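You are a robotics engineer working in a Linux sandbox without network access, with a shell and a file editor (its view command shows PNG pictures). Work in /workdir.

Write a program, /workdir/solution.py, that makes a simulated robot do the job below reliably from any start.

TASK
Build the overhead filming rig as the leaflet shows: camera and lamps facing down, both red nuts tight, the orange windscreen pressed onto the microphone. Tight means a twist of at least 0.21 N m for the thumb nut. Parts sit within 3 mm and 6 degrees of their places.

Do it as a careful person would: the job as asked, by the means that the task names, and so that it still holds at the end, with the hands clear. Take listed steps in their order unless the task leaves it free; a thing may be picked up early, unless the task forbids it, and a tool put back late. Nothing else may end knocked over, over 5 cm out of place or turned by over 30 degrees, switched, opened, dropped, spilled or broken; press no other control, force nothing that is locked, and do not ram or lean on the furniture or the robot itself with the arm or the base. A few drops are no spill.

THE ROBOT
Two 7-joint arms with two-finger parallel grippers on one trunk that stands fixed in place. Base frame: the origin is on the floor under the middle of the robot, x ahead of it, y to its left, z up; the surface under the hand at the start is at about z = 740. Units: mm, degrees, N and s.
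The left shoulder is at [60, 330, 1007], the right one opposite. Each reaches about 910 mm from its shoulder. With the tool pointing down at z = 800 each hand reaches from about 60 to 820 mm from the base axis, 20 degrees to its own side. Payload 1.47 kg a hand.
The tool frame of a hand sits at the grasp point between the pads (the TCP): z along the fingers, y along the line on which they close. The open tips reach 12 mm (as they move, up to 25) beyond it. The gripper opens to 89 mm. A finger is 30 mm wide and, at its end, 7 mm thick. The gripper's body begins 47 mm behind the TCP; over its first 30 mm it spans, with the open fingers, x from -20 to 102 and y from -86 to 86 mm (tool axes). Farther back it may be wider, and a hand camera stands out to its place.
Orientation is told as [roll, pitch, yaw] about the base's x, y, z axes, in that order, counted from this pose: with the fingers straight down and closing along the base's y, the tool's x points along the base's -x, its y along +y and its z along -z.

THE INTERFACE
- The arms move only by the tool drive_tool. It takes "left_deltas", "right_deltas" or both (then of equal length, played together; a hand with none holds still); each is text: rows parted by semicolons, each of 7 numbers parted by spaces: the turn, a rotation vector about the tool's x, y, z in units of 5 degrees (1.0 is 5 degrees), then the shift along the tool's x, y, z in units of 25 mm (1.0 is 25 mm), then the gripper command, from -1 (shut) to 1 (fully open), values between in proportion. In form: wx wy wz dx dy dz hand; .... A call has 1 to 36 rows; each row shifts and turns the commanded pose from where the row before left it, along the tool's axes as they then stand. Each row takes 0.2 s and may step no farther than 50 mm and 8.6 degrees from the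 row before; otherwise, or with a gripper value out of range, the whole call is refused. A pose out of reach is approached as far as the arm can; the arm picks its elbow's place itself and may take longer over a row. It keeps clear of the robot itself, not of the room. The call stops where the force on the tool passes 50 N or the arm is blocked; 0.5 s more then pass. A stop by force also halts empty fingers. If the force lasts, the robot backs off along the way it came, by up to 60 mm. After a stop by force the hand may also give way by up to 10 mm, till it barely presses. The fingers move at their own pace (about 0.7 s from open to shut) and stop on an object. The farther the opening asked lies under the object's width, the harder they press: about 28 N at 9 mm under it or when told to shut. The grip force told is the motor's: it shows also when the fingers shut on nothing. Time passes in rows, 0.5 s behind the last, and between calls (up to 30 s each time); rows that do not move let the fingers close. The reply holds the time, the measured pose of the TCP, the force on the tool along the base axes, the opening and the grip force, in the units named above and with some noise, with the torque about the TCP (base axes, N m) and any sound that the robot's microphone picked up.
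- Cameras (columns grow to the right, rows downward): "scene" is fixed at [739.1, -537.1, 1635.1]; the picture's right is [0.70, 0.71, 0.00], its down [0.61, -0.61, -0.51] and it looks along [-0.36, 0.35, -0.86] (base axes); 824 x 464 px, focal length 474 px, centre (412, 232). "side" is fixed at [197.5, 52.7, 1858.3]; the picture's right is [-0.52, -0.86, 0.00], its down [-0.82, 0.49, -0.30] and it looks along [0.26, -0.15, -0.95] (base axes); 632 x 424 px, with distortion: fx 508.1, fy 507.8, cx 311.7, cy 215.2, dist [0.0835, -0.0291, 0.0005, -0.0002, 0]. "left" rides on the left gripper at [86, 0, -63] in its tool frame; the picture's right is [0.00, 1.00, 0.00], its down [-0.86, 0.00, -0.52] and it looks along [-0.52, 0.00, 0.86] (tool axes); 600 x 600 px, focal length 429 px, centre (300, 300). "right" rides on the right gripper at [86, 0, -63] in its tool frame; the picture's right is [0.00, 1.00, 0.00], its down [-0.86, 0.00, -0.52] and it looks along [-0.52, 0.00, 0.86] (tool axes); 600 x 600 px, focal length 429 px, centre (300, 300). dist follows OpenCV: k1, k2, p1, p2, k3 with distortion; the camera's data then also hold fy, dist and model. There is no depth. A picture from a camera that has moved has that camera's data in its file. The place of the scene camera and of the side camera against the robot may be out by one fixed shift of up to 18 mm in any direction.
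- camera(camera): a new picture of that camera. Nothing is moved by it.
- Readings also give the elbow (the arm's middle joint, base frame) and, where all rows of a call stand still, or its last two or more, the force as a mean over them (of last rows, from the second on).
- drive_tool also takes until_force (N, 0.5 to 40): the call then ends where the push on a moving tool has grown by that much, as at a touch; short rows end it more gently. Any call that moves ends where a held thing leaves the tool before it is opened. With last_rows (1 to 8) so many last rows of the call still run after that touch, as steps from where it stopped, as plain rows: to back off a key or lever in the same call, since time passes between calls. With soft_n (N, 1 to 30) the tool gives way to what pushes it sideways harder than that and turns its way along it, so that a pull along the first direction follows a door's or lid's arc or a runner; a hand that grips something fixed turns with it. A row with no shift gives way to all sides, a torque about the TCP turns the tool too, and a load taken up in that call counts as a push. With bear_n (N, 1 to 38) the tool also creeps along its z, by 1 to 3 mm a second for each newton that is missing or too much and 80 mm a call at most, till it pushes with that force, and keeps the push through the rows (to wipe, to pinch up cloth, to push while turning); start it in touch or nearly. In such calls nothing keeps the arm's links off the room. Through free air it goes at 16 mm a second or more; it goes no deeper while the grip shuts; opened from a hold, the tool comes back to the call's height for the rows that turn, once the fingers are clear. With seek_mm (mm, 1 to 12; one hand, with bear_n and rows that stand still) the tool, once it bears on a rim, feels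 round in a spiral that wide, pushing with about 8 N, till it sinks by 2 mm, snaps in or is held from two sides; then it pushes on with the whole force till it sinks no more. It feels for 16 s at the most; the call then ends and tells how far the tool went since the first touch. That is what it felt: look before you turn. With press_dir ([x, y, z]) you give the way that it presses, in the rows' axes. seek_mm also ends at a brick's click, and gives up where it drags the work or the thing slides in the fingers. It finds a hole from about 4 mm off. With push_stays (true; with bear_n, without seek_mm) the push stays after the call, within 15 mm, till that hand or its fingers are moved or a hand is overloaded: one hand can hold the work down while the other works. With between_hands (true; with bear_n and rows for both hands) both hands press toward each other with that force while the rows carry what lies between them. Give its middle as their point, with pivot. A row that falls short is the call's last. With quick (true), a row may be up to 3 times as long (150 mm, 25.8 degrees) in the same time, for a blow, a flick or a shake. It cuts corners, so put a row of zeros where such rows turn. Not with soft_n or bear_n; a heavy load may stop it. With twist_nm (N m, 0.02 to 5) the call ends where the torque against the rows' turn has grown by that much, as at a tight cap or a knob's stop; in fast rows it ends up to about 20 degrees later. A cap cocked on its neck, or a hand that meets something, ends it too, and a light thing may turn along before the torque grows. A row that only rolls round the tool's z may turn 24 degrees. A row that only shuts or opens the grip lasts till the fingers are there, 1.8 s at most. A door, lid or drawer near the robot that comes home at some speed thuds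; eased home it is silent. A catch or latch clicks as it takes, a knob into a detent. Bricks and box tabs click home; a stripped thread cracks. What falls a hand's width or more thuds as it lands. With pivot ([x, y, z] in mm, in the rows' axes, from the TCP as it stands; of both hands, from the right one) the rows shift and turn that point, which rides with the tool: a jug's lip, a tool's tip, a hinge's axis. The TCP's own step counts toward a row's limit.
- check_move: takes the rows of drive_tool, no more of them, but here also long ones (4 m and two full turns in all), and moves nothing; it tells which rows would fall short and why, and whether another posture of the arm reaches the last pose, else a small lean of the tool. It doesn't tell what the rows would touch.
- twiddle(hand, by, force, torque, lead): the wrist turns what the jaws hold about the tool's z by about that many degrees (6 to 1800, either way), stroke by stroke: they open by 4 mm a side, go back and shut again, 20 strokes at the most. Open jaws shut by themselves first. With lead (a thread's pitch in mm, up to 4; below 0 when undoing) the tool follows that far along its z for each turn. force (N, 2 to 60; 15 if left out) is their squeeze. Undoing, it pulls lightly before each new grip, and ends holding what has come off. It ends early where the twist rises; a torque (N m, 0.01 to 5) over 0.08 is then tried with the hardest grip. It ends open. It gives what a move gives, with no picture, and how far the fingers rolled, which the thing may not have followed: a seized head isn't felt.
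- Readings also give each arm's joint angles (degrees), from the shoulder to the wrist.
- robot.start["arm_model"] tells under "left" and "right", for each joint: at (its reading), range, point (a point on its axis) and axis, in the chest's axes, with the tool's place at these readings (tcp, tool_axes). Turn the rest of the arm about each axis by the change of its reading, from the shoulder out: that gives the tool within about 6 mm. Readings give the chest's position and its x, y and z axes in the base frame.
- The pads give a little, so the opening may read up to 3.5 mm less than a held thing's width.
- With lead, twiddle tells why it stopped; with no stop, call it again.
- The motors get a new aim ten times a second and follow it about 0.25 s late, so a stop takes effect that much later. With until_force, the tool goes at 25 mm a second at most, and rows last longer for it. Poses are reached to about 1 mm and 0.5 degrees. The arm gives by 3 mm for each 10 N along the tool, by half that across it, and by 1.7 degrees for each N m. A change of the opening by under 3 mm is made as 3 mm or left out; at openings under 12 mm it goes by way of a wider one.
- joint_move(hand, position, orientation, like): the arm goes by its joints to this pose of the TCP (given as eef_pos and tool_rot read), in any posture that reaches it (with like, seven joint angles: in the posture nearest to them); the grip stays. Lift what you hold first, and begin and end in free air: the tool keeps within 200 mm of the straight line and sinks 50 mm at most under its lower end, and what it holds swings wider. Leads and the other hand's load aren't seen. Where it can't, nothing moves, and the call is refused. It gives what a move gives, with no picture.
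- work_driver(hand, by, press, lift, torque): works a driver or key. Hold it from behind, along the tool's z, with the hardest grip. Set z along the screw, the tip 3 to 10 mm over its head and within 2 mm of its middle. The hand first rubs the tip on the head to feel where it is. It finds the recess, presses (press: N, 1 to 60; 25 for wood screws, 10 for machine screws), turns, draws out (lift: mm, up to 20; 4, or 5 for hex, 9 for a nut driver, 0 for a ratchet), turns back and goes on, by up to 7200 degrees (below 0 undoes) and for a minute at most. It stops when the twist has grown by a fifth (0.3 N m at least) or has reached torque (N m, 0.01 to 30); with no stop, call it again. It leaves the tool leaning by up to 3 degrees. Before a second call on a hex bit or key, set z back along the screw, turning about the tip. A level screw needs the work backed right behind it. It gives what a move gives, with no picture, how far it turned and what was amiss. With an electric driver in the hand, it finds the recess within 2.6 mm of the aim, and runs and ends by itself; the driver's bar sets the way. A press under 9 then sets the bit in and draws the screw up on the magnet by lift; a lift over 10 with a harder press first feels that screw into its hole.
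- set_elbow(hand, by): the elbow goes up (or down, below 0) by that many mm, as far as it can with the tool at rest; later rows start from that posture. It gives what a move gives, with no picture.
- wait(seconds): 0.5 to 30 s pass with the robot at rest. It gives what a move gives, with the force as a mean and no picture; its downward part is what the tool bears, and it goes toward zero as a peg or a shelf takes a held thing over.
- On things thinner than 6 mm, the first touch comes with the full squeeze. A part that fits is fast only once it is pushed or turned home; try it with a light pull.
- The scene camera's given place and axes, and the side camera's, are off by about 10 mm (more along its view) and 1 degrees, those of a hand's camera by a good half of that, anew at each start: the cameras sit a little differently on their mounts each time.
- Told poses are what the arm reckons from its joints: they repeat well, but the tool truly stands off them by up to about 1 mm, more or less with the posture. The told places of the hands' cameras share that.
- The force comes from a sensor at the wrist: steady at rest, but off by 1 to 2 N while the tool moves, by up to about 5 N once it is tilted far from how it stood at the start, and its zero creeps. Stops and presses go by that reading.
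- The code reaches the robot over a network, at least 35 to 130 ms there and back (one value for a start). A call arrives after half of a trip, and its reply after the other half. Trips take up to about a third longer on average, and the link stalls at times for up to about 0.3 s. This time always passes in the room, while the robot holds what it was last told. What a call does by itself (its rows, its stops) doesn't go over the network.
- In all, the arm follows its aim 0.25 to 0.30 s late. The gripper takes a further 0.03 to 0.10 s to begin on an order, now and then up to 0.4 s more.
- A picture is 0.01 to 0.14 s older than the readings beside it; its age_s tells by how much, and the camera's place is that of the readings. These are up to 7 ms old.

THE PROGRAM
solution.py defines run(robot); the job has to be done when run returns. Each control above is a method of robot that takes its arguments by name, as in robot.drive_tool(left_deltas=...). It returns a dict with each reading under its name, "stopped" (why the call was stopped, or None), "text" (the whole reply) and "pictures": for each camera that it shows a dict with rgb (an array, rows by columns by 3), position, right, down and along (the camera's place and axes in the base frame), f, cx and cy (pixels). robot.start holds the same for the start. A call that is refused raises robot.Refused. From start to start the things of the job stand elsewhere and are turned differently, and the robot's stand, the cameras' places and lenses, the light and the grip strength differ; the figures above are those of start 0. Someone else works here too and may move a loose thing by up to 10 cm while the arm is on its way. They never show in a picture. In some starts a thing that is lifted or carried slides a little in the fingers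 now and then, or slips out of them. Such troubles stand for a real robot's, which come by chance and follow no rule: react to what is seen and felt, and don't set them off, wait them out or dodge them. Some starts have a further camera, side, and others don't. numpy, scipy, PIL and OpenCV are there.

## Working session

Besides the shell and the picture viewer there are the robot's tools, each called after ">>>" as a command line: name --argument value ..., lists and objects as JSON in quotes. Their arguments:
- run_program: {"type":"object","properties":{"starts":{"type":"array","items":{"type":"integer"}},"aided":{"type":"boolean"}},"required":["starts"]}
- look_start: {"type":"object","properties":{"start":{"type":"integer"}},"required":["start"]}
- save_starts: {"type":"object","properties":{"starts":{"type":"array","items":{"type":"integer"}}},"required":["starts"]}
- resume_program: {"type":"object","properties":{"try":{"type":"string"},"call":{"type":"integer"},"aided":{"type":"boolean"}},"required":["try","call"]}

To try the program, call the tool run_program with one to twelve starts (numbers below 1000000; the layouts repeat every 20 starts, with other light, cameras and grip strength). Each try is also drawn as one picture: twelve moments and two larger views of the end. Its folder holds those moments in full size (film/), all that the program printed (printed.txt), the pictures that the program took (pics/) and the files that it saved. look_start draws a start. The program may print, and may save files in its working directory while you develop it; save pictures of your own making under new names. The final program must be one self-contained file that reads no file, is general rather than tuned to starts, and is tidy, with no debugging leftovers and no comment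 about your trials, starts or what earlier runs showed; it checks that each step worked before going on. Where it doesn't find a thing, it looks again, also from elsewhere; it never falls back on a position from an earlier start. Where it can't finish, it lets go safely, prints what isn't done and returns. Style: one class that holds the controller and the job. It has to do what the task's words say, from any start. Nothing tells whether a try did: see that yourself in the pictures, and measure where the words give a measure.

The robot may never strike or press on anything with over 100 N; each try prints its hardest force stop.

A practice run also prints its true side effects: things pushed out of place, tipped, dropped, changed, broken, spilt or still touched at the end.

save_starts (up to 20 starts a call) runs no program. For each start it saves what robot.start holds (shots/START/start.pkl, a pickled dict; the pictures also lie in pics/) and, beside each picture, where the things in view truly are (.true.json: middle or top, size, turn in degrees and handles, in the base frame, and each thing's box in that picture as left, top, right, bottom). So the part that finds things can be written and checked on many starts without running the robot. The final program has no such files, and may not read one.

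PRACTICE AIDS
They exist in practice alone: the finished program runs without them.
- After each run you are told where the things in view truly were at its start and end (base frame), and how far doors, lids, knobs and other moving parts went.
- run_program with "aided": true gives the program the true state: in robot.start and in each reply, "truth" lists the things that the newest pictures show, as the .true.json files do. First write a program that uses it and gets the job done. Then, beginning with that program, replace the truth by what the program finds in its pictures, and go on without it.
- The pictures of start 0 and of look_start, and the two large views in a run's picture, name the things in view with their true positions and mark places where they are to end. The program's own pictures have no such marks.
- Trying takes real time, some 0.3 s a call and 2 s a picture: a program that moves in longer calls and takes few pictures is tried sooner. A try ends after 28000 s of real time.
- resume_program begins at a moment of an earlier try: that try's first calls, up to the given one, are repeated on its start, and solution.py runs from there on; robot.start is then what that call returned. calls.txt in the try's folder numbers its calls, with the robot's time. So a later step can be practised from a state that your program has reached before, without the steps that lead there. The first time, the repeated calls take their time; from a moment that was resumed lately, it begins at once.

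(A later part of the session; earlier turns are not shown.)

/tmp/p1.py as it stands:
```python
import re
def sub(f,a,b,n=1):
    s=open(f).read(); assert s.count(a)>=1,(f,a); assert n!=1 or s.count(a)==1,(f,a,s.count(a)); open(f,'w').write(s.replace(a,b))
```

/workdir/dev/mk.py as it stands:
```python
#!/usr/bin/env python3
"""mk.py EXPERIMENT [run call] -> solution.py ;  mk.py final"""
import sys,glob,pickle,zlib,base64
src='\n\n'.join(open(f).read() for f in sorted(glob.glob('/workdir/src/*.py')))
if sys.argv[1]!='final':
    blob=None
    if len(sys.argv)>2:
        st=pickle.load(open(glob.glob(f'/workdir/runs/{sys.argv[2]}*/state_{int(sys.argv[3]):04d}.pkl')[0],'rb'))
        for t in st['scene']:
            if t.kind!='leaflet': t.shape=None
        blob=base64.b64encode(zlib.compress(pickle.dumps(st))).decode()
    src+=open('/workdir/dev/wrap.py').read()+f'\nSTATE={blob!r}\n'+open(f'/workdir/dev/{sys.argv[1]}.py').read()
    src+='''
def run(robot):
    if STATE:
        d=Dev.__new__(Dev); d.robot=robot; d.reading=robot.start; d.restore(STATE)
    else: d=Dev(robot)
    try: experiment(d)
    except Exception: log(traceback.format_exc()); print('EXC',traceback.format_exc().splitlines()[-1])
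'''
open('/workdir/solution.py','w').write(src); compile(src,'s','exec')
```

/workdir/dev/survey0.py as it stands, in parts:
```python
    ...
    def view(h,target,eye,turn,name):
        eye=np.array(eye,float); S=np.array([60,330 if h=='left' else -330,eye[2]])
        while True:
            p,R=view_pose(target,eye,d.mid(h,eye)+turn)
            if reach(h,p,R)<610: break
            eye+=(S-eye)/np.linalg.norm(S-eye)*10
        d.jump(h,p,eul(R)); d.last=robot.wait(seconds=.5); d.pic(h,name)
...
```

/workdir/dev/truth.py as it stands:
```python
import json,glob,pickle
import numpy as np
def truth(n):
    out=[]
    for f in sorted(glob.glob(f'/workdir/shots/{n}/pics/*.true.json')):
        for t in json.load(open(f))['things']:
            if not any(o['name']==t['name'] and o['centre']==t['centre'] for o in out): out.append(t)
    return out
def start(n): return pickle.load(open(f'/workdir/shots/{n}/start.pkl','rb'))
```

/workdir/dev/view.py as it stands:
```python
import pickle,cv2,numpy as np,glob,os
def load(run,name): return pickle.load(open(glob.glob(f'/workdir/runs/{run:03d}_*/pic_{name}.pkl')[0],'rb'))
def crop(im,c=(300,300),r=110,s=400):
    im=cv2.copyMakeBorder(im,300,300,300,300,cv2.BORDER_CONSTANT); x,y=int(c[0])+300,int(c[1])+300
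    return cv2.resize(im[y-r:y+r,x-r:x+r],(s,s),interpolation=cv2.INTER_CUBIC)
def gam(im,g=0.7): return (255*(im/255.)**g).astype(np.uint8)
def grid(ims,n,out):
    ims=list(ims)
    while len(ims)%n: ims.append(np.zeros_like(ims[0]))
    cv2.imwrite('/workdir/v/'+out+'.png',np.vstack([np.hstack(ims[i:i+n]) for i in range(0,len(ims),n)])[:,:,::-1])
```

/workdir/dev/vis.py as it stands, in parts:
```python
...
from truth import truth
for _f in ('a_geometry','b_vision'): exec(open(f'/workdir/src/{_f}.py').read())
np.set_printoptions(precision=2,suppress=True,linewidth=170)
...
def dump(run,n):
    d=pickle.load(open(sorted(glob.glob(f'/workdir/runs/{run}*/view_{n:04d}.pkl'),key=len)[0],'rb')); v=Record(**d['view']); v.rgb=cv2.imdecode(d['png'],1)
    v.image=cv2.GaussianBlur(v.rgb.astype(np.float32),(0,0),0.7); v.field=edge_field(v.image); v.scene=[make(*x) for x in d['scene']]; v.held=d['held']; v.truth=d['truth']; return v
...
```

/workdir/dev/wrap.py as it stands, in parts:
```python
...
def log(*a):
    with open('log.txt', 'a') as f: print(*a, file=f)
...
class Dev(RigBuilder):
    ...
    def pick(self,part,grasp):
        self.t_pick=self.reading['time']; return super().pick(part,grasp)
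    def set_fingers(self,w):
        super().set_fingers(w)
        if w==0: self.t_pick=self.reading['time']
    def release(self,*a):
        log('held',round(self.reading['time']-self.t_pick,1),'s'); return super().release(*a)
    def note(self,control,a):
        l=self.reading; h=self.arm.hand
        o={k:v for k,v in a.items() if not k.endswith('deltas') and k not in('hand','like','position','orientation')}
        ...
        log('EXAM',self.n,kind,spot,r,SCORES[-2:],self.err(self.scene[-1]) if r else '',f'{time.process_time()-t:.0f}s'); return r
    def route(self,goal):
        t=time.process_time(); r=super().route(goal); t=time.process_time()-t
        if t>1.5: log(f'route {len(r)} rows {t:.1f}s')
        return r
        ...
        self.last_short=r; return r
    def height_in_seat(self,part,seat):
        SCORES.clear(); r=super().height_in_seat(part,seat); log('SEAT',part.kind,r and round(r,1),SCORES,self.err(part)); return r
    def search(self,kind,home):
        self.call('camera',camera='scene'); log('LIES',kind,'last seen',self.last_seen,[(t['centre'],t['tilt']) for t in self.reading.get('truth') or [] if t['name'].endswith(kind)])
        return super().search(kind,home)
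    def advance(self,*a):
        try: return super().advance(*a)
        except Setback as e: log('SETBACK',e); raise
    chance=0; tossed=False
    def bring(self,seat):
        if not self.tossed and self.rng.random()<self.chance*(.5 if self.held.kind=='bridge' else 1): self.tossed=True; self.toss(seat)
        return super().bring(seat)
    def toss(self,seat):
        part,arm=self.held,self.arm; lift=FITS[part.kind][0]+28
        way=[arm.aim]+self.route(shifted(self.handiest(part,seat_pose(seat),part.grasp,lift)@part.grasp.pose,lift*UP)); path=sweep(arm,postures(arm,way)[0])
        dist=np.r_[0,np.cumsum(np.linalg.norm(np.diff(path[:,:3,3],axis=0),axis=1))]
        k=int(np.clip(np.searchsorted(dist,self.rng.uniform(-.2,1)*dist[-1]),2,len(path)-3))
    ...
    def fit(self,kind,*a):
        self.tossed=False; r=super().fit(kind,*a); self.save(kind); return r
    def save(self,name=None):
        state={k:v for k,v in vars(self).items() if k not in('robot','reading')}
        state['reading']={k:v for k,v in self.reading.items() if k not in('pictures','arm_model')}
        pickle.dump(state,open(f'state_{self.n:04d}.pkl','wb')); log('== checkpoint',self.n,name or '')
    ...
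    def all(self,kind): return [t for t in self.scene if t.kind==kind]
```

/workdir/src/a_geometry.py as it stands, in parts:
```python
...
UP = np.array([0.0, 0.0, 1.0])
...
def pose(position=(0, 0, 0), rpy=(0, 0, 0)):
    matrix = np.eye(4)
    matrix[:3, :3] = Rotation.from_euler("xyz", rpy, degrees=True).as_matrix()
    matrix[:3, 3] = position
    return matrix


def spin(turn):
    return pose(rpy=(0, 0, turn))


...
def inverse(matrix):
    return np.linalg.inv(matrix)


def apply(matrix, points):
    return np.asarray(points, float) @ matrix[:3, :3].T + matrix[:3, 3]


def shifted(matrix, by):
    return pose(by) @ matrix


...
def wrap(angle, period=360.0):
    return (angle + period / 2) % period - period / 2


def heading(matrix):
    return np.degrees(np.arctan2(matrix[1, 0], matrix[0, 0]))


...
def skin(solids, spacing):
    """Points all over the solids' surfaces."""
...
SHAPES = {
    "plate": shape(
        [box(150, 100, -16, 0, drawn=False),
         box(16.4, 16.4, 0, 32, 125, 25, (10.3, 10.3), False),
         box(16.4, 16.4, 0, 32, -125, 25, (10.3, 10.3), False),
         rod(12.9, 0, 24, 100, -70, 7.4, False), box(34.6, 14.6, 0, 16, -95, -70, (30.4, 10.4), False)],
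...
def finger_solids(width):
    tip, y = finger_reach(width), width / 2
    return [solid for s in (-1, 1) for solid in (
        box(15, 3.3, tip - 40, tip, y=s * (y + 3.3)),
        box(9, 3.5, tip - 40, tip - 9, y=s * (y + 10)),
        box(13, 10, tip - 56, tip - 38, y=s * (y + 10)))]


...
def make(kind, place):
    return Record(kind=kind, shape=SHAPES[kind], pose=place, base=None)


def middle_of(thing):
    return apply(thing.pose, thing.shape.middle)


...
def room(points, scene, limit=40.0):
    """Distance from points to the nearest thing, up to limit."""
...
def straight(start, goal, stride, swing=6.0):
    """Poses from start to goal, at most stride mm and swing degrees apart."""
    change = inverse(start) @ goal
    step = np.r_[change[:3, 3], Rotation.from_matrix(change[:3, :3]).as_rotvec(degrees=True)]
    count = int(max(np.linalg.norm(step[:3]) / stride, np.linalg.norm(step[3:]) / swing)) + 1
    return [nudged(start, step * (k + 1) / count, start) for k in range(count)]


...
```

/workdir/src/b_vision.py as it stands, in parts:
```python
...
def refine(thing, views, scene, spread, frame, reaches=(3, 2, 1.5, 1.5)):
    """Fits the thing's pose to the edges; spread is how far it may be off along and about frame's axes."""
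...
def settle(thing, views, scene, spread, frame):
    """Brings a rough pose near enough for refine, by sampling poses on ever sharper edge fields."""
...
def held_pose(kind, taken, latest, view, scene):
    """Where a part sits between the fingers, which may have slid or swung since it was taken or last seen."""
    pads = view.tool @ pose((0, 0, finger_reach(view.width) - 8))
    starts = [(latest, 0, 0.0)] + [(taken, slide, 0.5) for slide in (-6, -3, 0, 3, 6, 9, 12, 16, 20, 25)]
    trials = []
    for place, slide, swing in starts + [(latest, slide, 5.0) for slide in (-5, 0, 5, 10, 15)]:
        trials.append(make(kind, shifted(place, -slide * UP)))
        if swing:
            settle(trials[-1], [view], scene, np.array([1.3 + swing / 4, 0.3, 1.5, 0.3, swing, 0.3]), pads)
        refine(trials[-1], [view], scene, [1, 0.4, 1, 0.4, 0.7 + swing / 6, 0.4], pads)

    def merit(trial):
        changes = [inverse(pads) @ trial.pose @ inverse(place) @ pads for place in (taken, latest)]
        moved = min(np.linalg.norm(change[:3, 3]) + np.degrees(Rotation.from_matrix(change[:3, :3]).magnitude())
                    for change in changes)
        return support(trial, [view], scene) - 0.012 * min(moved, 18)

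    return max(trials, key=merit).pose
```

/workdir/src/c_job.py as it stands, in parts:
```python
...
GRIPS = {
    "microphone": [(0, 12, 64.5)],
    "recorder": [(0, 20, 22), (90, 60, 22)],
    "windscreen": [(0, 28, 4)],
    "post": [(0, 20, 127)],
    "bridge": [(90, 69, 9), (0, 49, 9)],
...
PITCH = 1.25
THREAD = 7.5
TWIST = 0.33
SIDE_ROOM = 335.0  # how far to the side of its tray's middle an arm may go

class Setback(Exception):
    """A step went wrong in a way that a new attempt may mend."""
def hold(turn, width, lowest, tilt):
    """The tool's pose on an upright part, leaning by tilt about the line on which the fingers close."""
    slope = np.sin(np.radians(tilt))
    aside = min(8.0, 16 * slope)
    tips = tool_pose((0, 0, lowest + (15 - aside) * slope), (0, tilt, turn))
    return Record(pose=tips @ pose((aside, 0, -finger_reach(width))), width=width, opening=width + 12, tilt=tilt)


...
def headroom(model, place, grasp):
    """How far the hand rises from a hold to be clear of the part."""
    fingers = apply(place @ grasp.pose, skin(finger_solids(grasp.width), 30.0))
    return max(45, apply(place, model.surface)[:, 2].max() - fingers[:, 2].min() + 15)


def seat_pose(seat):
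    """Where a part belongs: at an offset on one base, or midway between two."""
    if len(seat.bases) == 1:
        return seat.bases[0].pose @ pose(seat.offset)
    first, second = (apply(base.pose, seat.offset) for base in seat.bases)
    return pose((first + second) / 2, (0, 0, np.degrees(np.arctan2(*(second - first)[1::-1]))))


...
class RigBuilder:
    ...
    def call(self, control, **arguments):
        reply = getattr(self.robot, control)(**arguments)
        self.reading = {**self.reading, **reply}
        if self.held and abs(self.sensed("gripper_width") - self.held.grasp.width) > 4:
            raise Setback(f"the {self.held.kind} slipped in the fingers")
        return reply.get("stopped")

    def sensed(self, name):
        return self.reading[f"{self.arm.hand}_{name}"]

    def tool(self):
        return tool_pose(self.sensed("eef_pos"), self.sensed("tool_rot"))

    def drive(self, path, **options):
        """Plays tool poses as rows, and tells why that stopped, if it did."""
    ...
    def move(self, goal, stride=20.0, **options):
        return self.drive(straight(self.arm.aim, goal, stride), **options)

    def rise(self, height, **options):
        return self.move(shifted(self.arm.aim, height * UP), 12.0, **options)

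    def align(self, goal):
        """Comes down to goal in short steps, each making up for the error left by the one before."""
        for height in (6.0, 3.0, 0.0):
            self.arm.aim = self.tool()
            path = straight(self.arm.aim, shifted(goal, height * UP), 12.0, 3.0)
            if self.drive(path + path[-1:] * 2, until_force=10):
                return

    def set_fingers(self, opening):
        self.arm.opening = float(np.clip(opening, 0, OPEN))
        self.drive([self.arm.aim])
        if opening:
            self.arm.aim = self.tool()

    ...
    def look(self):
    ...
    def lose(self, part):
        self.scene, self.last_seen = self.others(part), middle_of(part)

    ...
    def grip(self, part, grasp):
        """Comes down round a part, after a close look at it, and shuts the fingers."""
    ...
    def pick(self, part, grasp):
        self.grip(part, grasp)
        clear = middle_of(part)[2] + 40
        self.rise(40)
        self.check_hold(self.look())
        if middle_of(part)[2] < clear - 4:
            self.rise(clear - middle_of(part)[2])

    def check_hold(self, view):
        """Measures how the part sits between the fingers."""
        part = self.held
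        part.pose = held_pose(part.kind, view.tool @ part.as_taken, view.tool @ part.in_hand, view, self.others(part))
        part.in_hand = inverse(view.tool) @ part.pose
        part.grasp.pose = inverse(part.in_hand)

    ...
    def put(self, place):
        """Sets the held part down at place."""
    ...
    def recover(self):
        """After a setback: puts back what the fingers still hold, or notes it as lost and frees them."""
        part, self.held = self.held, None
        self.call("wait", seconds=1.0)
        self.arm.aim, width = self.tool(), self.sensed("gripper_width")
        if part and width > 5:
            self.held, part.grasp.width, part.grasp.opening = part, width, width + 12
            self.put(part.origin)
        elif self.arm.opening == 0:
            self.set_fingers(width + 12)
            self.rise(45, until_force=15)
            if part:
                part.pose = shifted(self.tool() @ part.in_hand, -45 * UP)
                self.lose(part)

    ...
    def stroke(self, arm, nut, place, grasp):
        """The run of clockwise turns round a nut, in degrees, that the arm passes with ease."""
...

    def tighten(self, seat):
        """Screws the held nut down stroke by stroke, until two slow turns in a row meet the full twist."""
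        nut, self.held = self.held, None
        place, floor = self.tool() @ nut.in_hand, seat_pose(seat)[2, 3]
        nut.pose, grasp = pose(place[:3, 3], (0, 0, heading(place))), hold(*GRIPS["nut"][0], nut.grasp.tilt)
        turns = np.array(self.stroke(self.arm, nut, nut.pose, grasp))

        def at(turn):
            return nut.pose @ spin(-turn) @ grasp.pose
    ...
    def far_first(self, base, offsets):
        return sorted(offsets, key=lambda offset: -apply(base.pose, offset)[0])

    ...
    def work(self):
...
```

```bash
cd /workdir; export OMP_NUM_THREADS=1; cat > /tmp/e.py <<'EOF'
exec(open('/tmp/p1.py').read())
A,B,C=[f'/workdir/src/{n}.py' for n in('a_geometry','b_vision','c_job')]
s=open(B).read(); i=s.index("    starts = [(latest, 0, 0.0)]"); j=s.index("    def merit(trial):")
s=s[:i]+'''    fingertips = apply(view.tool, skin(finger_solids(view.width)[::3], 3.0))
    starts = [(latest, 0, 0.0)] + [(latest, slide, 5.0) for slide in (-5, 0, 5, 10, 15)]
    starts += [(taken, slide, 0.5) for slide in (-6, -3, 0, 3, 6, 9, 12, *range(16, 50, 4))]
    trials = []
    for place, slide, swing in starts:
        trial = make(kind, shifted(place, -slide * UP))
        if abs(room(fingertips, [trial]).min()) < 3.5:
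            if swing:
                settle(trial, [view], scene, np.array([1.3 + swing / 4, 0.3, 1.5, 0.3, swing, 0.3]), pads)
            refine(trial, [view], scene, [1, 0.4, 1, 0.4, 0.7 + swing / 6, 0.4], pads)
            trials.append(trial)

'''+s[j:]
s=s.replace("    return max(trials, key=merit).pose","    return max(trials, key=merit).pose if trials else latest")
open(B,'w').write(s)
sub(C,"""            self.put(part.origin)
""","""            self.check_hold(self.look())
            self.put(part.origin)
            self.lose(part)
""")
EOF
python3 /tmp/e.py; cat > dev/t26.py <<'EOF'
# held pose against truth for every picture with a part in hand
exec(open('/workdir/dev/vis.py').read())
from multiprocessing import Pool
cv2.setNumThreads(1)
def one(a):
    run,n=a; d=pickle.load(open(f'/workdir/runs/{run}/view_{n:04d}.pkl','rb'))
    if not d['held']: return
    v=dump(run,n); kind,ih=v.held; P=v.tool@ih; th=make(kind,P)
    scene=sorted(v.scene,key=lambda t:t.kind==kind and 1/(1+np.linalg.norm(t.pose[:3,3]-P[:3,3])))[:-1]
    gap=room(apply(v.tool, skin(finger_solids(v.width)[::3], 3.0)),[th]).min()
    if len(sys.argv)<3: return kind,gap
    th.pose=held_pose(kind,P,P,v,scene); c=middle_of(th); T=min((t for t in v.truth if t['name'].endswith(kind)),key=lambda t:np.linalg.norm(c-t['centre']))
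    print(run,n,kind,round(gap,1),c-T['centre']); return kind,gap
jobs=[(f.split('/')[-2],int(f[-8:-4])) for f in sorted(glob.glob(f'/workdir/runs/{sys.argv[1]}*/view_*.pkl'))]
if len(sys.argv)>2: jobs=[j for j in jobs if f'{j[0][9:]}:{j[1]}' in sys.argv[2:]]
with Pool(2) as p: R=[x for x in p.map(one,jobs,4) if x]
for k in SHAPES:
    g=[x[1] for x in R if x[0]==k]
    if g: print(k,len(g),np.quantile(g,(0,.05,.5,.95,1)))
EOF
python3 dev/t26.py 029; python3 dev/t26.py 029 105:138 111:138; dev/lg 029_start103 | grep -a "twist_nm': 0.3" | head -4 | cut -c1-330
```

```text
microphone 24 [-0.24 -0.19 -0.05  0.05  0.06]
recorder 25 [-0.44 -0.07  0.1   0.49  0.55]
windscreen 24 [-0.07  0.    0.17  0.45  0.45]
post 50 [-6.1  -0.25  0.05  0.1   0.2 ]
bridge 24 [-0.22 -0.19  0.02  0.15  0.15]
nut 48 [-0.93 -0.85 -0.57 -0.35 -0.34]
diffuser 50 [-0.42 -0.39 -0.15  0.05  0.05]
lamp 48 [-0.5  -0.37 -0.2   0.02  0.1 ]
camera 25 [-0.18 -0.16 -0.06  0.04  0.05]
battery 25 [-0.21 -0.19 -0.05  0.04  0.05]
029_start105 138 post -6.1 [ 0.56 -0.16 -0.28]
029_start111 138 post -6.1 [-0.05 -1.84 -0.33]
post 2 [-6.1 -6.1 -6.1 -6.1 -6.1]
  #249 t427.0 l drive36 {'twist_nm': 0.33} p[755.4, 59.3, 960.1] [-0.1, 29.9, 142.8] e[-0.4  0.8 -0.4] F[-0.8, -0.7, -0.8] T[0.02, -0.17, 0.08] w28.0 J[5, 38, 18, 77, -3, 37, -16]
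  #258 t450.3 l drive36 {'twist_nm': 0.31} p[755.8, 58.3, 960.1] [0.1, 29.9, 143.0] e[ 0.  -0.2 -0.2] F[-0.6, -1.2, -0.4] T[0.0, -0.35, 0.13] w28.4 J[6, 38, 17, 77, -2, 37, -17]
  #444 t943.5 r drive36 {'twist_nm': 0.33} p[511.0, 42.2, 952.8] [0.3, 8.1, -11.1] e[0.5 1.  0.7] F[-0.9, 1.4, 1.0] T[0.06, -0.07, -0.15] w28.0 J[20, 29, 21, 81, -3, 76, -127] stopped in row 9 (right hand): the torque grew by the amount asked; the commanded pose is now the measured one
  #448 t950.2 r drive36 {'twist_nm': 0.33} p[511.1, 42.9, 952.6] [0.2, 8.0, -11.6] e[0.6 1.7 0.5] F[-0.6, 0.8, -0.3] T[0.08, 0.0, -0.23] w28.0 J[20, 29, 22, 81, -4, 75, -126] stopped in row 10 (right hand): the torque grew by the amount asked; the commanded pose is now the measured one
```

```bash
cd /workdir; dev/lg 029_start103 | grep -a "twist_nm" | sed -E "s/ e\[[^]]*\]//; s/ J\[[^]]*\]//; s/\((left|right) hand\).*//; s/ p\[[^]]*\]//" | cut -c1-150 | awk 'NR<=34' ; ls runs/029_start103 | grep -v -E "^(view|state)"
```

```text
  #240 t403.1 l drive10 {'twist_nm': 0.15} [-0.2, 29.1, 102.6] F[-1.9, -0.8, -0.6] T[0.07, -0.16, 0.13] w28.0
  #244 t413.1 l drive14 {'twist_nm': 0.15} [-0.1, 30.1, 142.7] F[-0.9, -0.3, -0.5] T[-0.06, -0.21, 0.05] w28.4 stopped in row 10 
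  #249 t427.0 l drive36 {'twist_nm': 0.33} [-0.1, 29.9, 142.8] F[-0.8, -0.7, -0.8] T[0.02, -0.17, 0.08] w28.0
  #254 t436.6 l drive14 {'twist_nm': 0.15} [-0.1, 30.0, 143.8] F[-0.9, -1.0, -0.1] T[-0.14, -0.12, 0.05] w28.0 stopped in row 11 
  #258 t450.3 l drive36 {'twist_nm': 0.31} [0.1, 29.9, 143.0] F[-0.6, -1.2, -0.4] T[0.0, -0.35, 0.13] w28.4
  #263 t459.9 l drive14 {'twist_nm': 0.15} [-0.1, 30.2, 141.2] F[-1.6, -1.8, -0.5] T[-0.16, -0.16, 0.1] w28.0 stopped in row 11 
  #267 t473.4 l drive36 {'twist_nm': 0.29} [0.0, 29.6, 143.3] F[-1.1, -0.7, -0.3] T[0.06, -0.2, 0.11] w28.4
  #271 t482.5 l drive14 {'twist_nm': 0.15} [0.3, 29.9, 103.1] F[-0.7, -0.4, -0.7] T[0.06, -0.34, 0.13] w28.0
  #275 t492.6 l drive14 {'twist_nm': 0.15} [-0.3, 29.8, 135.7] F[-1.0, -1.1, -0.4] T[-0.05, -0.15, 0.06] w28.4 stopped in row 11 
  #280 t507.9 l drive36 {'twist_nm': 0.26999999999999996} [0.0, 29.9, 143.2] F[-1.0, -0.9, -0.2] T[-0.01, -0.18, 0.1] w28.0
  #284 t517.1 l drive14 {'twist_nm': 0.15} [-0.3, 30.0, 143.0] F[-0.9, -0.7, -0.3] T[-0.05, -0.2, 0.04] w28.4 stopped in row 10 
  #288 t530.6 l drive36 {'twist_nm': 0.25} [-0.1, 29.9, 143.4] F[-1.5, -0.4, -0.3] T[0.04, -0.21, 0.11] w28.0
  #292 t539.1 l drive14 {'twist_nm': 0.15} [0.0, 29.8, 126.8] F[-1.2, -1.4, -1.0] T[-0.12, -0.17, 0.11] w28.4 stopped in row 13 
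  #296 t553.2 l drive36 {'twist_nm': 0.25} [-0.1, 30.0, 143.1] F[-1.1, -0.9, -0.1] T[0.02, -0.17, 0.11] w28.4
  #301 t562.3 l drive14 {'twist_nm': 0.15} [-0.1, 29.7, 140.9] F[-0.9, -0.8, -0.2] T[0.01, -0.18, 0.07] w28.0 stopped in row 10 
  #306 t576.6 l drive36 {'twist_nm': 0.25} [-0.2, 29.9, 143.1] F[-0.7, -1.1, -0.4] T[-0.03, -0.11, 0.08] w28.0
  #310 t585.1 l drive14 {'twist_nm': 0.15} [-0.3, 30.0, 139.9] F[-1.4, -2.3, -0.4] T[-0.15, -0.09, 0.08] w28.4 stopped in row 11 
  #314 t598.5 l drive36 {'twist_nm': 0.25} [-0.3, 30.3, 143.3] F[-1.0, -0.9, 0.1] T[0.01, -0.15, 0.11] w28.0
  #318 t607.7 l drive14 {'twist_nm': 0.15} [-0.1, 29.6, 137.9] F[-1.0, -1.2, 0.0] T[0.05, -0.11, 0.05] w28.4 stopped in row 11 
  #322 t623.0 l drive36 {'twist_nm': 0.25} [-0.1, 30.0, 143.3] F[-0.5, -0.7, 0.0] T[0.06, -0.08, 0.09] w28.0
  #326 t631.4 l drive14 {'twist_nm': 0.15} [-0.1, 30.2, 152.7] F[-0.3, -1.1, -0.3] T[0.03, -0.14, 0.06] w28.4 stopped in row 9 
  #331 t647.2 l drive36 {'twist_nm': 0.25} [-0.1, 30.0, 143.2] F[-1.4, -0.8, -0.4] T[0.09, -0.19, 0.13] w28.4
  #336 t657.1 l drive14 {'twist_nm': 0.15} [0.2, 30.1, 143.1] F[-0.8, -1.1, 0.7] T[0.01, -0.19, 0.1] w28.0 stopped in row 10 
  #341 t672.6 l drive36 {'twist_nm': 0.25} [0.0, 30.3, 143.2] F[-1.7, -1.9, -0.2] T[-0.01, 0.02, 0.13] w28.0
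  #346 t683.9 l drive14 {'twist_nm': 0.15} [0.3, 30.0, 102.8] F[-2.0, -1.2, -0.4] T[0.12, -0.21, 0.14] w28.0
  #351 t695.8 l drive14 {'twist_nm': 0.15} [-0.3, 30.2, 149.8] F[-0.8, -1.1, -0.3] T[0.02, -0.07, 0.06] w28.4 stopped in row 9 
  #356 t710.2 l drive36 {'twist_nm': 0.25} [0.2, 30.1, 143.3] F[-1.1, -1.1, -0.2] T[0.08, -0.15, 0.12] w28.4
  #361 t720.9 l drive14 {'twist_nm': 0.15} [-0.1, 29.9, 107.7] F[-1.6, -1.7, -0.9] T[0.02, -0.19, 0.1] w28.0 stopped in row 14 
  #366 t731.0 l drive36 {'twist_nm': 0.25} [-0.1, 30.3, -159.7] F[-0.1, 0.4, 0.6] T[-0.04, 0.02, -0.06] w28.4 stopped in row 8 
  #370 t735.9 l drive36 {'twist_nm': 0.25} [0.3, 30.0, -148.8] F[-1.3, 0.7, 0.8] T[0.01, 0.07, -0.12] w28.0 stopped in row 4 
  #398 t781.8 r drive18 {'twist_nm': 0.15} [0.4, 8.6, 69.5] F[-1.0, 1.2, -0.1] T[0.22, 0.21, 0.03] w27.6
  #403 t801.3 r drive36 {'twist_nm': 0.15} [0.5, 7.8, 77.4] F[-0.9, 0.6, -0.3] T[0.16, 0.12, 0.01] w27.6
  #408 t821.2 r drive36 {'twist_nm': 0.15} [0.3, 7.7, 77.6] F[-1.2, 0.1, -0.4] T[0.12, 0.2, 0.02] w28.4
  #413 t840.9 r drive36 {'twist_nm': 0.15} [0.4, 7.9, 77.8] F[-1.4, -0.2, -0.3] T[0.07, 0.25, 0.03] w28.0
calls.txt
film
film.png
log.txt
pics
printed.txt
solution.py
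```

```bash
cd /workdir; f() { dev/lg $1 | awk -v a=$2 -v b=$3 '/^  #/{n=substr($1,2)+0} n>=a&&n<=b' | sed -E "s/ t[0-9.]+ / /; s/ J\[[^]]*\]//; s/\((left|right) hand\).*//; s/ p\[[^]]*\]//; s/, /,/g; s/ +/ /g" | cut -c1-150; }; f 029_start103 352 372; dev/lg 029_start104 | grep -a -n "twist_nm': 0.33" | head -2 | cut -c1-30
```

```text
 #352 l drive1 [-0.3,30.2,149.8] e[0.1 0.2 0.1] F[-1.0,-0.6,-0.2] T[0.07,-0.15,0.09] w38.4
 #353 l drive10 [-0.1,29.9,-145.2] e[-0.8 -0.1 1. ] F[0.1,0.6,0.4] T[-0.09,0.06,-0.02] w38.4
 #354 l drive1 [-0.1,29.9,-145.2] e[ 0.3 -0.6 -1.2] F[0.2,0.1,0.3] T[-0.06,0.07,0.0] w38.4
 #355 l drive1 [-0.1,29.8,-145.2] e[ 0.4 -0.3 -1.5] F[0.1,0.4,0.7] T[-0.09,0.06,0.0] w28.4
 #356 l drive36 {'twist_nm': 0.25} [0.2,30.1,143.3] e[-0.1 -0.3 -1.5] F[-1.1,-1.1,-0.2] T[0.08,-0.15,0.12] w28.4
 #357 l drive1 [0.2,30.1,143.3] e[-0.1 -0.3 -1.5] F[-1.1,-0.6,-0.3] T[0.05,-0.16,0.08] w38.4
 #358 l drive10 [0.2,30.2,-145.1] e[-0.4 0.9 0.6] F[-0.2,0.5,0.2] T[-0.07,0.02,-0.04] w38.4
 #359 l drive1 [-0.4,30.2,-145.0] e[ 0.3 -0.5 -0.5] F[-0.3,0.2,0.2] T[-0.06,-0.01,-0.01] w38.4
 #360 l drive1 [-0.4,30.2,-145.0] e[ 0. -0.7 -0.4] F[-0.4,0.2,0.5] T[-0.05,0.02,0.01] w28.0
 #361 l drive14 {'twist_nm': 0.15} [-0.1,29.9,107.7] e[-0.9 -0.5 -0.5] F[-1.6,-1.7,-0.9] T[0.02,-0.19,0.1] w28.0 stopped in row 14 
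 #362 l drive1 [0.0,29.9,107.9] e[0.1 0. 0. ] F[-1.4,-1.0,-0.6] T[0.09,-0.21,0.13] w38.0
 #363 l drive15 [0.1,29.8,-144.6] e[-0.6 1.1 1. ] F[0.1,0.2,0.6] T[-0.06,0.07,0.01] w38.0
 #364 l drive1 [0.0,30.3,-145.2] e[ 0.7 -0. -0.1] F[-0.1,0.5,-0.3] T[-0.07,-0.01,-0.03] w38.0
 #365 l drive1 [0.0,30.3,-145.2] e[ 0.6 0.1 -0.6] F[-0.5,0.7,-0.3] T[-0.08,-0.02,-0.01] w28.4
 #366 l drive36 {'twist_nm': 0.25} [-0.1,30.3,-159.7] e[-0.1 -5.7 -0.9] F[-0.1,0.4,0.6] T[-0.04,0.02,-0.06] w28.4 stopped in row 8 
 #367 l drive1 [-0.1,30.3,-159.7] e[-0.1 0. 0. ] F[-0.2,0.0,0.0] T[-0.01,0.0,0.0] w38.4
 #368 l drive3 [0.2,29.8,-144.9] e[0. 0.4 0.9] F[0.0,0.3,0.3] T[-0.05,0.02,-0.02] w38.4
 #369 l drive1 [0.2,29.8,-144.9] e[-0.2 0.4 0.6] F[-0.1,0.3,0.1] T[-0.09,-0.02,-0.03] w28.0
 #370 l drive36 {'twist_nm': 0.25} [0.3,30.0,-148.8] e[-0.1 -5.2 0.3] F[-1.3,0.7,0.8] T[0.01,0.07,-0.12] w28.0 stopped in row 4 
held 1.3 s
 #371 l drive1 [0.3,30.0,-148.8] e[ 0. -0.2 0.1] F[-0.2,0.1,0.1] T[-0.02,0.01,0.01] w40.0
 #372 l drive4 [0.3,30.0,-148.8] e[ 0.4 0.2 -0.3] F[-0.1,0.1,0.1] T[-0.03,0.0,0.0] w40.0
298:  #256 t431.3 l drive36 {'
302:  #260 t435.3 l drive36 {'
```

```bash
cd /workdir; for r in runs/02[789]_*; do grep -a "twist_nm': 0.[23]" $r/log.txt | awk -v r=${r#runs/} '{ if ($0 ~ /stopped/) s++; else n++ } END { if (n) printf "%s:%d/%d ", r, n, s }'; done; echo; dev/ls 029_start103 | grep -a "checkpoint.*nut"; dev/ls 029_start104 | grep -a "checkpoint.*nut"; cat > dev/e6.py <<'EOF'
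def experiment(d):
    nut=[t for t in d.all('nut') if t.base][-1]; grasp=nut.grasp
    d.set_fingers(grasp.opening); goal=shifted(d.arm.aim,-headroom(nut.shape,nut.pose,grasp)*UP); d.move(shifted(goal,6*UP),5.0); d.align(goal)
    axis=pose(nut.pose[:3,3]); idle=[]
    for _ in range(4): d.call('wait',seconds=.5); idle.append(d.sensed('ft_torque')[2])
    d.set_fingers(0); out=[]; start=d.arm.aim; y0=d.sensed('tool_rot')[2]
    for k in range(0,26):
        d.drive([axis@spin(-1.5*k)@inverse(axis)@start]*3); out.append(f"{wrap(y0-d.sensed('tool_rot')[2]):.1f}:{d.sensed('ft_torque')[2]-np.mean(idle):.2f}")
        if 'crack' in d.reading['text']: out.append('CRACK'); break
    print(idle,*out); d.set_fingers(40); d.rise(45)
EOF
python3 dev/mk.py e6 029_start103 $(dev/ls 029_start103 | grep -a "checkpoint.*nut" | head -1 | cut -d' ' -f3)
```

```text
029_start103:12/4 
== checkpoint 374 nut
== checkpoint 452 nut
== checkpoint 264 nut
== checkpoint 328 nut
```

>>> resume_program --try "029_start103" --call 374 --aided true

```text
start 103: the program ran to its end; ended at 788 s after 38 calls; force stops 0; side effects: none; picture: runs/030_start103/film.png
truly, at the start (base frame, mm): filming plate middle [633.0, 75.0, 764.0], turned -178.0 degrees; camera bridge middle [496.0, 448.0, 764.0], turned -10.0 degrees; square post middle [542.0, 342.0, 833.0], turned -91.0 degrees; lamp diffuser middle [451.0, -206.0, 756.0], turned -90.0 degrees; puck lamp middle [556.0, -206.0, 764.0], turned -90.0 degrees; square post middle [541.0, 277.0, 833.0], turned -91.0 degrees; lamp diffuser middle [451.0, -281.0, 756.0], turned -90.0 degrees; puck lamp middle [556.0, -281.0, 764.0], turned -90.0 degrees; video camera middle [351.0, -227.0, 765.0], turned -90.0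 degrees; camera battery middle [351.0, -342.0, 759.0], turned -90.0 degrees; sound recorder middle [504.0, -356.0, 770.0], turned 0.0 degrees; microphone middle [451.0, 278.0, 784.0], turned -91.0 degrees; thumb nut middle [317.0, 350.0, 752.0], turned -91.0 degrees; thumb nut middle [316.0, 282.0, 752.0], turned -91.0 degrees; microphone windscreen middle [402.0, 344.0, 761.0], turned -91.0 degrees; camera tray middle [456.0, -281.0, 748.0], turned -90.0 degrees
truly, at the end (base frame, mm): filming plate middle [633.0, 75.0, 764.0], turned -178.0 degrees; camera bridge middle [634.0, 51.0, 924.0], turned -178.0 degrees; square post middle [510.0, 45.0, 845.0], turned -88.0 degrees; lamp diffuser middle [451.0, -206.0, 756.0], turned -90.0 degrees; puck lamp middle [556.0, -206.0, 764.0], turned -90.0 degrees; square post middle [759.0, 55.0, 845.0], turned 1.0 degrees; lamp diffuser middle [451.0, -281.0, 756.0], turned -90.0 degrees; puck lamp middle [556.0, -281.0, 764.0], turned -90.0 degrees; video camera middle [351.0, -227.0, 765.0], turned -90.0 degrees; camera battery middle [351.0, -342.0, 759.0], turned -90.0 degrees; sound recorder middle [726.0, 149.0, 782.0], turned 2.0 degrees; microphone middle [530.0, 141.0, 796.0], turned -145.0 degrees; thumb nut middle [317.0, 350.0, 752.0], turned -91.0 degrees; thumb nut middle [759.0, 55.0, 932.0], turned 7.0 degrees; microphone windscreen middle [530.0, 141.0, 836.0], turned -87.0 degrees; filming rig leaflet middle [780.0, -287.0, 873.0], turned -99.0 degrees
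[0.01, 0.0, 0.01, 0.01] 0.0:-0.04 0.8:0.04 2.2:0.22 3.5:0.22 5.1:0.26 6.3:0.29 7.9:0.29 9.5:0.30 11.1:0.30 12.6:0.35 14.1:0.32 15.5:0.34 17.2:0.32 18.8:0.29 20.3:0.25 21.9:0.25 23.3:0.22 24.8:0.22 26.2:0.20 28.0:0.17 29.3:0.14 30.9:0.14 32.5:0.16 33.9:0.15 35.6:0.16 36.8:0.21
```

```bash
cd /workdir; python3 dev/mk.py e6 029_start104 264; dev/lg 029_start104 | awk '/^  #/{n=substr($1,2)+0} n>=248&&n<=262' | sed -E "s/ t[0-9.]+ / /; s/ J\[[^]]*\]//; s/\((left|right) hand\).*//; s/ p\[[^]]*\]//; s/, /,/g; s/ +/ /g" | cut -c1-150
```

```text
 #248 l drive1 [0.1,0.0,4.5] e[ 0.1 -0.6 0.4] F[0.0,-0.6,0.1] T[0.09,0.0,0.02] w38.5
 #249 l drive13 [0.1,0.1,-67.3] e[-0.2 0.2 -0.7] F[0.3,-0.7,-0.3] T[0.1,0.05,0.01] w38.5
 #250 l drive1 [0.1,0.2,-67.4] e[-0.1 0.4 -0.6] F[0.3,-0.5,-0.2] T[0.08,0.06,0.02] w28.0
 #251 l drive12 {'twist_nm': 0.15} [-0.1,-0.1,90.6] e[ 0.2 0.5 -1.2] F[1.2,-0.2,-0.1] T[0.17,0.05,-0.19] w27.6 stopped in row 10 
 #252 l drive1 [-0.1,-0.1,91.1] e[-0.2 -0.3 0.2] F[0.1,-0.7,-0.5] T[0.1,0.01,0.01] w38.1
 #253 l drive10 [0.0,-0.4,-67.5] e[-0. 0.9 -0.5] F[0.0,-0.3,-0.5] T[0.06,0.01,0.01] w38.1
 #254 l drive1 [-0.1,0.3,-67.7] e[ 0.5 -0.7 0.8] F[0.0,-0.6,-0.2] T[0.1,0.01,0.0] w38.1
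 #255 l drive1 [0.0,0.3,-67.8] e[ 0.9 -0.7 0.9] F[1.3,-0.6,-0.4] T[0.1,-0.01,-0.05] w28.0
 #256 l drive36 {'twist_nm': 0.33} [0.0,0.3,-76.7] e[ 0.6 -0.5 0.8] F[0.2,-0.4,-0.3] T[0.11,-0.04,-0.04] w28.3 stopped in row 6 
 #257 l drive1 [0.0,0.3,-76.7] e[-0.1 0. 0. ] F[0.0,-0.7,-0.5] T[0.1,0.0,0.0] w38.5
 #258 l drive2 [-0.2,-0.1,-67.4] e[-0.1 0.3 0.1] F[0.3,-0.5,-0.3] T[0.08,0.05,0.0] w38.5
 #259 l drive1 [-0.2,-0.1,-67.4] e[0.1 0.3 0.5] F[1.6,-0.8,0.0] T[0.1,0.06,0.0] w28.0
 #260 l drive36 {'twist_nm': 0.33} [-0.2,0.0,-68.6] e[0.2 0.1 0.4] F[0.5,0.0,0.4] T[0.11,0.0,-0.11] w28.0 stopped in row 3 
held 1.0 s
 #261 l drive1 [-0.2,0.0,-68.6] e[-0.1 0. 0. ] F[0.1,-0.6,-0.2] T[0.1,0.02,0.0] w39.9
 #262 l drive4 [-0.2,0.0,-68.6] e[ 0. 0.3 -0.6] F[0.2,-0.6,-0.5] T[0.09,0.04,0.0] w39.9
```

>>> resume_program --try "029_start104" --call 264 --aided true

```text
start 104: the program ran to its end; ended at 485 s after 38 calls; force stops 0; side effects: none; picture: runs/031_start104/film.png
truly, at the start (base frame, mm): filming plate middle [451.0, -71.0, 764.0], turned -11.0 degrees; camera bridge middle [449.0, 328.0, 764.0], turned -11.0 degrees; square post middle [565.0, 232.0, 833.0], turned -84.0 degrees; lamp diffuser middle [446.0, -269.0, 756.0], turned -91.0 degrees; puck lamp middle [551.0, -271.0, 764.0], turned -91.0 degrees; square post middle [572.0, 167.0, 833.0], turned -84.0 degrees; lamp diffuser middle [445.0, -344.0, 756.0], turned -91.0 degrees; puck lamp middle [550.0, -346.0, 764.0], turned -91.0 degrees; video camera middle [346.0, -287.0, 765.0], turned -91.0 degrees; camera battery middle [344.0, -402.0, 759.0], turned -91.0 degrees; sound recorder middle [497.0, -420.0, 770.0], turned -1.0 degrees; microphone middle [482.0, 158.0, 784.0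], turned -84.0 degrees; thumb nut middle [341.0, 214.0, 752.0], turned -84.0 degrees; thumb nut middle [348.0, 146.0, 752.0], turned -84.0 degrees; microphone windscreen middle [426.0, 217.0, 761.0], turned -84.0 degrees; camera tray middle [450.0, -344.0, 748.0], turned -91.0 degrees
truly, at the end (base frame, mm): filming plate middle [451.0, -71.0, 764.0], turned -11.0 degrees; camera bridge middle [456.0, -46.0, 924.0], turned 169.0 degrees; square post middle [333.0, -22.0, 845.0], turned 169.0 degrees; lamp diffuser middle [446.0, -269.0, 756.0], turned -91.0 degrees; puck lamp middle [551.0, -271.0, 764.0], turned -91.0 degrees; square post middle [578.0, -70.0, 845.0], turned -103.0 degrees; lamp diffuser middle [445.0, -344.0, 756.0], turned -91.0 degrees; puck lamp middle [550.0, -346.0, 764.0], turned -91.0 degrees; video camera middle [346.0, -287.0, 765.0], turned -91.0 degrees; camera battery middle [344.0, -402.0, 759.0], turned -91.0 degrees; sound recorder middle [344.0, -121.0, 782.0], turned -11.0 degrees; microphone middle [536.0, -159.0, 796.0], turned -55.0 degrees; thumb nut middle [341.0, 214.0, 752.0], turned -84.0 degrees; thumb nut middle [578.0, -70.0, 932.0], turned 62.0 degrees; microphone windscreen middle [536.0, -159.0, 836.0], turned 86.0 degrees; filming rig leaflet middle [760.0, -318.0, 873.0], turned -92.0 degrees
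[0.0, 0.0, 0.0, 0.0] 0.0:-0.05 0.9:0.23 2.0:0.32 3.6:0.36 5.1:0.32 6.5:0.33 8.2:0.31 9.7:0.30 11.2:0.29 12.8:0.31 14.3:0.31 15.8:0.30 17.4:0.28 18.9:0.28 20.5:0.25 21.9:0.22 23.6:0.22 24.7:0.21 26.2:0.19 28.2:0.18 29.5:0.13 31.0:0.12 32.3:0.23 33.7:0.25 35.3:0.32 36.6:0.38
```

```bash
cd /workdir; export OMP_NUM_THREADS=1; cat > /tmp/e.py <<'EOF'
exec(open('/tmp/p1.py').read())
A,B,C=[f'/workdir/src/{n}.py' for n in('a_geometry','b_vision','c_job')]
s=open(C).read(); i=s.index("    def tighten(self, seat):"); j=s.index("    def height_in_seat(")
s=s[:i]+'''    def resting_twist(self):
        twists = []
        for _ in range(3):
            self.call("wait", seconds=0.5)
            twists.append(self.sensed("ft_torque")[2])
        return np.mean(twists)

    def wring(self, path, opening):
        """Turns the gripped nut on in small steps, lets go, and gives the twist that it bore at least twice."""
        idle, twists = self.resting_twist(), []
        for tool in path:
            self.drive([tool] * 3)
            twists.append(self.sensed("ft_torque")[2] - idle)
            if len(twists) >= 4 and not 0.1 < sorted(twists)[-2] < TWIST_AIM:
                break
        self.set_fingers(opening)
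        drift = np.linspace(0, self.resting_twist() - idle, len(twists))
        return sorted(twists - drift)[-2]

    def tighten(self, seat):
        """Screws the held nut down stroke by stroke, until two slow turns in a row show it tight."""
        nut, self.held = self.held, None
        place, floor = self.tool() @ nut.in_hand, seat_pose(seat)[2, 3]
        nut.pose, grasp = pose(place[:3, 3], (0, 0, heading(place))), hold(*GRIPS["nut"][0], nut.grasp.tilt)
        turns = np.array(self.stroke(self.arm, nut, nut.pose, grasp))
        pace, snug, opening = 8 if grasp.tilt else 24, 0.15 + grasp.tilt / 500, grasp.width + 10

        def at(turn):
            return nut.pose @ spin(-turn) @ grasp.pose

        about_stud = [nut.pose @ spin(-turn) @ inverse(nut.pose) for turn in turns[turns > 0]]
        resists = self.drive([turn @ self.arm.aim for turn in about_stud], twist_nm=snug)
        turned, proofs = turns[0], 0
        for _ in range(int(9000 / max(np.ptp(turns), 90))):
            self.set_fingers(opening)
            now = wrap(-heading(inverse(nut.pose) @ self.arm.aim @ inverse(grasp.pose)) - turns.mean()) + turns.mean()
            turned += now - turns[0]
            nut.pose[2, 3] = max(place[2, 3] - PITCH * turned / 360, floor)
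            back = np.linspace(now, turns[0], int(abs(now - turns[0]) / pace) + 2)
            self.drive(straight(self.arm.aim, at(now), 20.0) + [at(turn) for turn in back[1:]])
            if np.linalg.norm((self.tool() - self.arm.aim)[:3, 3]) > 1.0:
                self.arm.aim = self.tool()
                self.move(at(turns[0]))
            self.set_fingers(0)
            if abs(self.sensed("gripper_width") - grasp.width) > 3.5:
                raise Setback("the fingers missed the nut on its stud")
            if resists:
                resists = self.wring([at(turns[0] + step) for step in range(2, 38, 2)], opening) > TWIST_LEAST
                proofs = proofs + 1 if resists else 0
            else:
                resists = self.drive([at(turn) for turn in np.arange(turns[0], turns[-1] + 1, pace)[1:]], twist_nm=snug)
            if proofs == 2:
                nut.in_hand, nut.grasp, self.held = inverse(grasp.pose), grasp, nut
                return
        raise Setback("the nut does not get tight")

'''+s[j:]
s=s.replace("TWIST = 0.33\n","TWIST_AIM = 0.31\nTWIST_LEAST = 0.24\n")
open(C,'w').write(s)
sub('/workdir/dev/wrap.py',"    def route(self,goal):","""    def wring(self,*a):
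        n=self.n; r=super().wring(*a); log(f'WRING {r:.2f} in {self.n-n-7}'); return r
    def route(self,goal):""")
EOF
python3 /tmp/e.py; dev/ls 029_start103 | grep -a "checkpoint.*bridge"; cat > dev/e7.py <<'EOF'
def experiment(d):
    bridge=d.all('bridge')[0]
    for at in d.far_first(bridge, [(125, 0, 8), (-125, 0, 8)]): d.fit("nut", [bridge], at)
EOF
python3 dev/mk.py e7 029_start103 $(dev/ls 029_start103 | grep -a "checkpoint.*bridge" | head -1 | cut -d' ' -f3)
```

```text
== checkpoint 217 bridge
```

>>> resume_program --try "029_start103" --call 217 --aided true

```text
start 103: the program ran to its end; ended at 947 s after 297 calls; force stops 0; side effects: none; picture: runs/032_start103/film.png
truly, at the start (base frame, mm): filming plate middle [633.0, 75.0, 764.0], turned -178.0 degrees; camera bridge middle [496.0, 448.0, 764.0], turned -10.0 degrees; square post middle [542.0, 342.0, 833.0], turned -91.0 degrees; lamp diffuser middle [451.0, -206.0, 756.0], turned -90.0 degrees; puck lamp middle [556.0, -206.0, 764.0], turned -90.0 degrees; square post middle [541.0, 277.0, 833.0], turned -91.0 degrees; lamp diffuser middle [451.0, -281.0, 756.0], turned -90.0 degrees; puck lamp middle [556.0, -281.0, 764.0], turned -90.0 degrees; video camera middle [351.0, -227.0, 765.0], turned -90.0 degrees; camera battery middle [351.0, -342.0, 759.0], turned -90.0 degrees; sound recorder middle [504.0, -356.0, 770.0], turned 0.0 degrees; microphone middle [451.0, 278.0, 784.0], turned -91.0 degrees; thumb nut middle [317.0, 350.0, 752.0], turned -91.0 degrees; thumb nut middle [316.0, 282.0, 752.0], turned -91.0 degrees; microphone windscreen middle [402.0, 344.0, 761.0], turned -91.0 degrees; camera tray middle [456.0, -281.0, 748.0], turned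 -90.0 degrees
truly, at the end (base frame, mm): filming plate middle [633.0, 75.0, 764.0], turned -178.0 degrees; camera bridge middle [635.0, 50.0, 924.0], turned -177.0 degrees; square post middle [510.0, 45.0, 845.0], turned -89.0 degrees; lamp diffuser middle [451.0, -206.0, 756.0], turned -90.0 degrees; puck lamp middle [556.0, -206.0, 764.0], turned -90.0 degrees; square post middle [759.0, 55.0, 845.0], turned 1.0 degrees; lamp diffuser middle [451.0, -281.0, 756.0], turned -90.0 degrees; puck lamp middle [556.0, -281.0, 764.0], turned -90.0 degrees; video camera middle [351.0, -227.0, 765.0], turned -90.0 degrees; camera battery middle [351.0, -342.0, 759.0], turned -90.0 degrees; sound recorder middle [726.0, 149.0, 782.0], turned 2.0 degrees; microphone middle [531.0, 141.0, 796.0], turned -145.0 degrees; thumb nut middle [510.0, 45.0, 932.0], turned -71.0 degrees; thumb nut middle [759.0, 55.0, 932.0], turned 9.0 degrees; microphone windscreen middle [531.0, 141.0, 836.0], turned -87.0 degrees; frame tray middle [433.0, 363.0, 754.0], turned -91.0 degrees
```

```bash
cd /workdir; dev/ls 032 | grep -aE "WRING|SEAT|PLAN|SETB|Trace|Err"; dev/lg 032 | awk '/^  #/{n=substr($1,2)+0} /WRING/{print; c++} c<3 && /drive3 p|wait/{match($0,/T\[[^]]*\]/); split(substr($0,RSTART+2,RLENGTH-3),a,", "); printf "%s%s ", (/wait/?"w":""), a[3]}' | cut -c1-900
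```

```text
PLAN nut ('left', 'w', 28, 'tilt', 30) 1.4s
WRING 0.10 in 4
WRING 0.30 in 6
WRING 0.33 in 7
SEAT nut 2.5 [0.55, 0.55, 0.52, 0.49] vs truth [ 0.4 -0.4  2.9] tilt 0/0
PLAN nut ('right', 'w', 28, 'tilt', 8) 1.2s
WRING 0.09 in 4
WRING 0.31 in 18
WRING 0.34 in 4
SEAT nut 0.2 [0.62, 0.63, 0.63, 0.54] vs truth [0.4 0.3 0.7] tilt 0/0
WRING 0.10 in 4
WRING 0.30 in 6
WRING 0.33 in 7
WRING 0.09 in 4
WRING 0.31 in 18
WRING 0.34 in 4
```

```bash
cd /workdir; for r in runs/0[12]*; do [ -f $r/log.txt ] && grep -a -B1 "^DROP" $r/log.txt | grep -av TOSS | awk -v r=${r#runs/} '/^  #/{c=$4} /^DROP/{print r, $3, $(NF-1), c}' ; done | grep -v "^028\|^025" | tr '\n' ';'; echo; for r in runs/028*; do awk -v r=${r#runs/} '/^TOSS/{t=1} /^DROP/{ if(!t) print r,$3,$(NF-1); t=0}' $r/log.txt; done
```

```text
026_start51 microphone 2.5 wait;027_start43 lamp 1.6 drive4;029_start105 post 1.5 drive4;029_start105 bridge 1.6 drive4;029_start111 post 1.4 drive4;
028_start23 recorder 8.3
```

```bash
cd /workdir; cat > /tmp/e.py <<'EOF'
exec(open('/tmp/p1.py').read())
sub('/workdir/dev/wrap.py',"""        self.t_pick=self.reading['time']; return super().pick(part,grasp)
""","""        self.t_pick=self.reading['time']
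        if not self.tossed and self.rng.random()<self.lift_chance:
            self.tossed=True; self.grip(part,grasp); h=self.rng.uniform(15,45); self.rise(h); self.held=None
            self.set_fingers(min(grasp.width+8,89)); self.rise(45-h+1); self.set_fingers(0); self.held=part
            log('TOSS',part.kind,'at lift',round(h)); self.save('toss'); self.call('wait',seconds=.5)
            self.rise(10); return self.check_hold(self.look())
        return super().pick(part,grasp)
""")
sub('/workdir/dev/wrap.py',"chance=0; tossed=False","chance=0; lift_chance=0; tossed=False")
EOF
python3 /tmp/e.py; cat > dev/e8.py <<'EOF'
def experiment(d):
    d.rng=d.random.Random(int(d.reading['left_eef_pos'][0]*10)+SEED); d.chance=0.2; d.lift_chance=0.45
    d.work(); log('END')
SEED=1
EOF
python3 dev/mk.py e8
```

```text
(no output)
```

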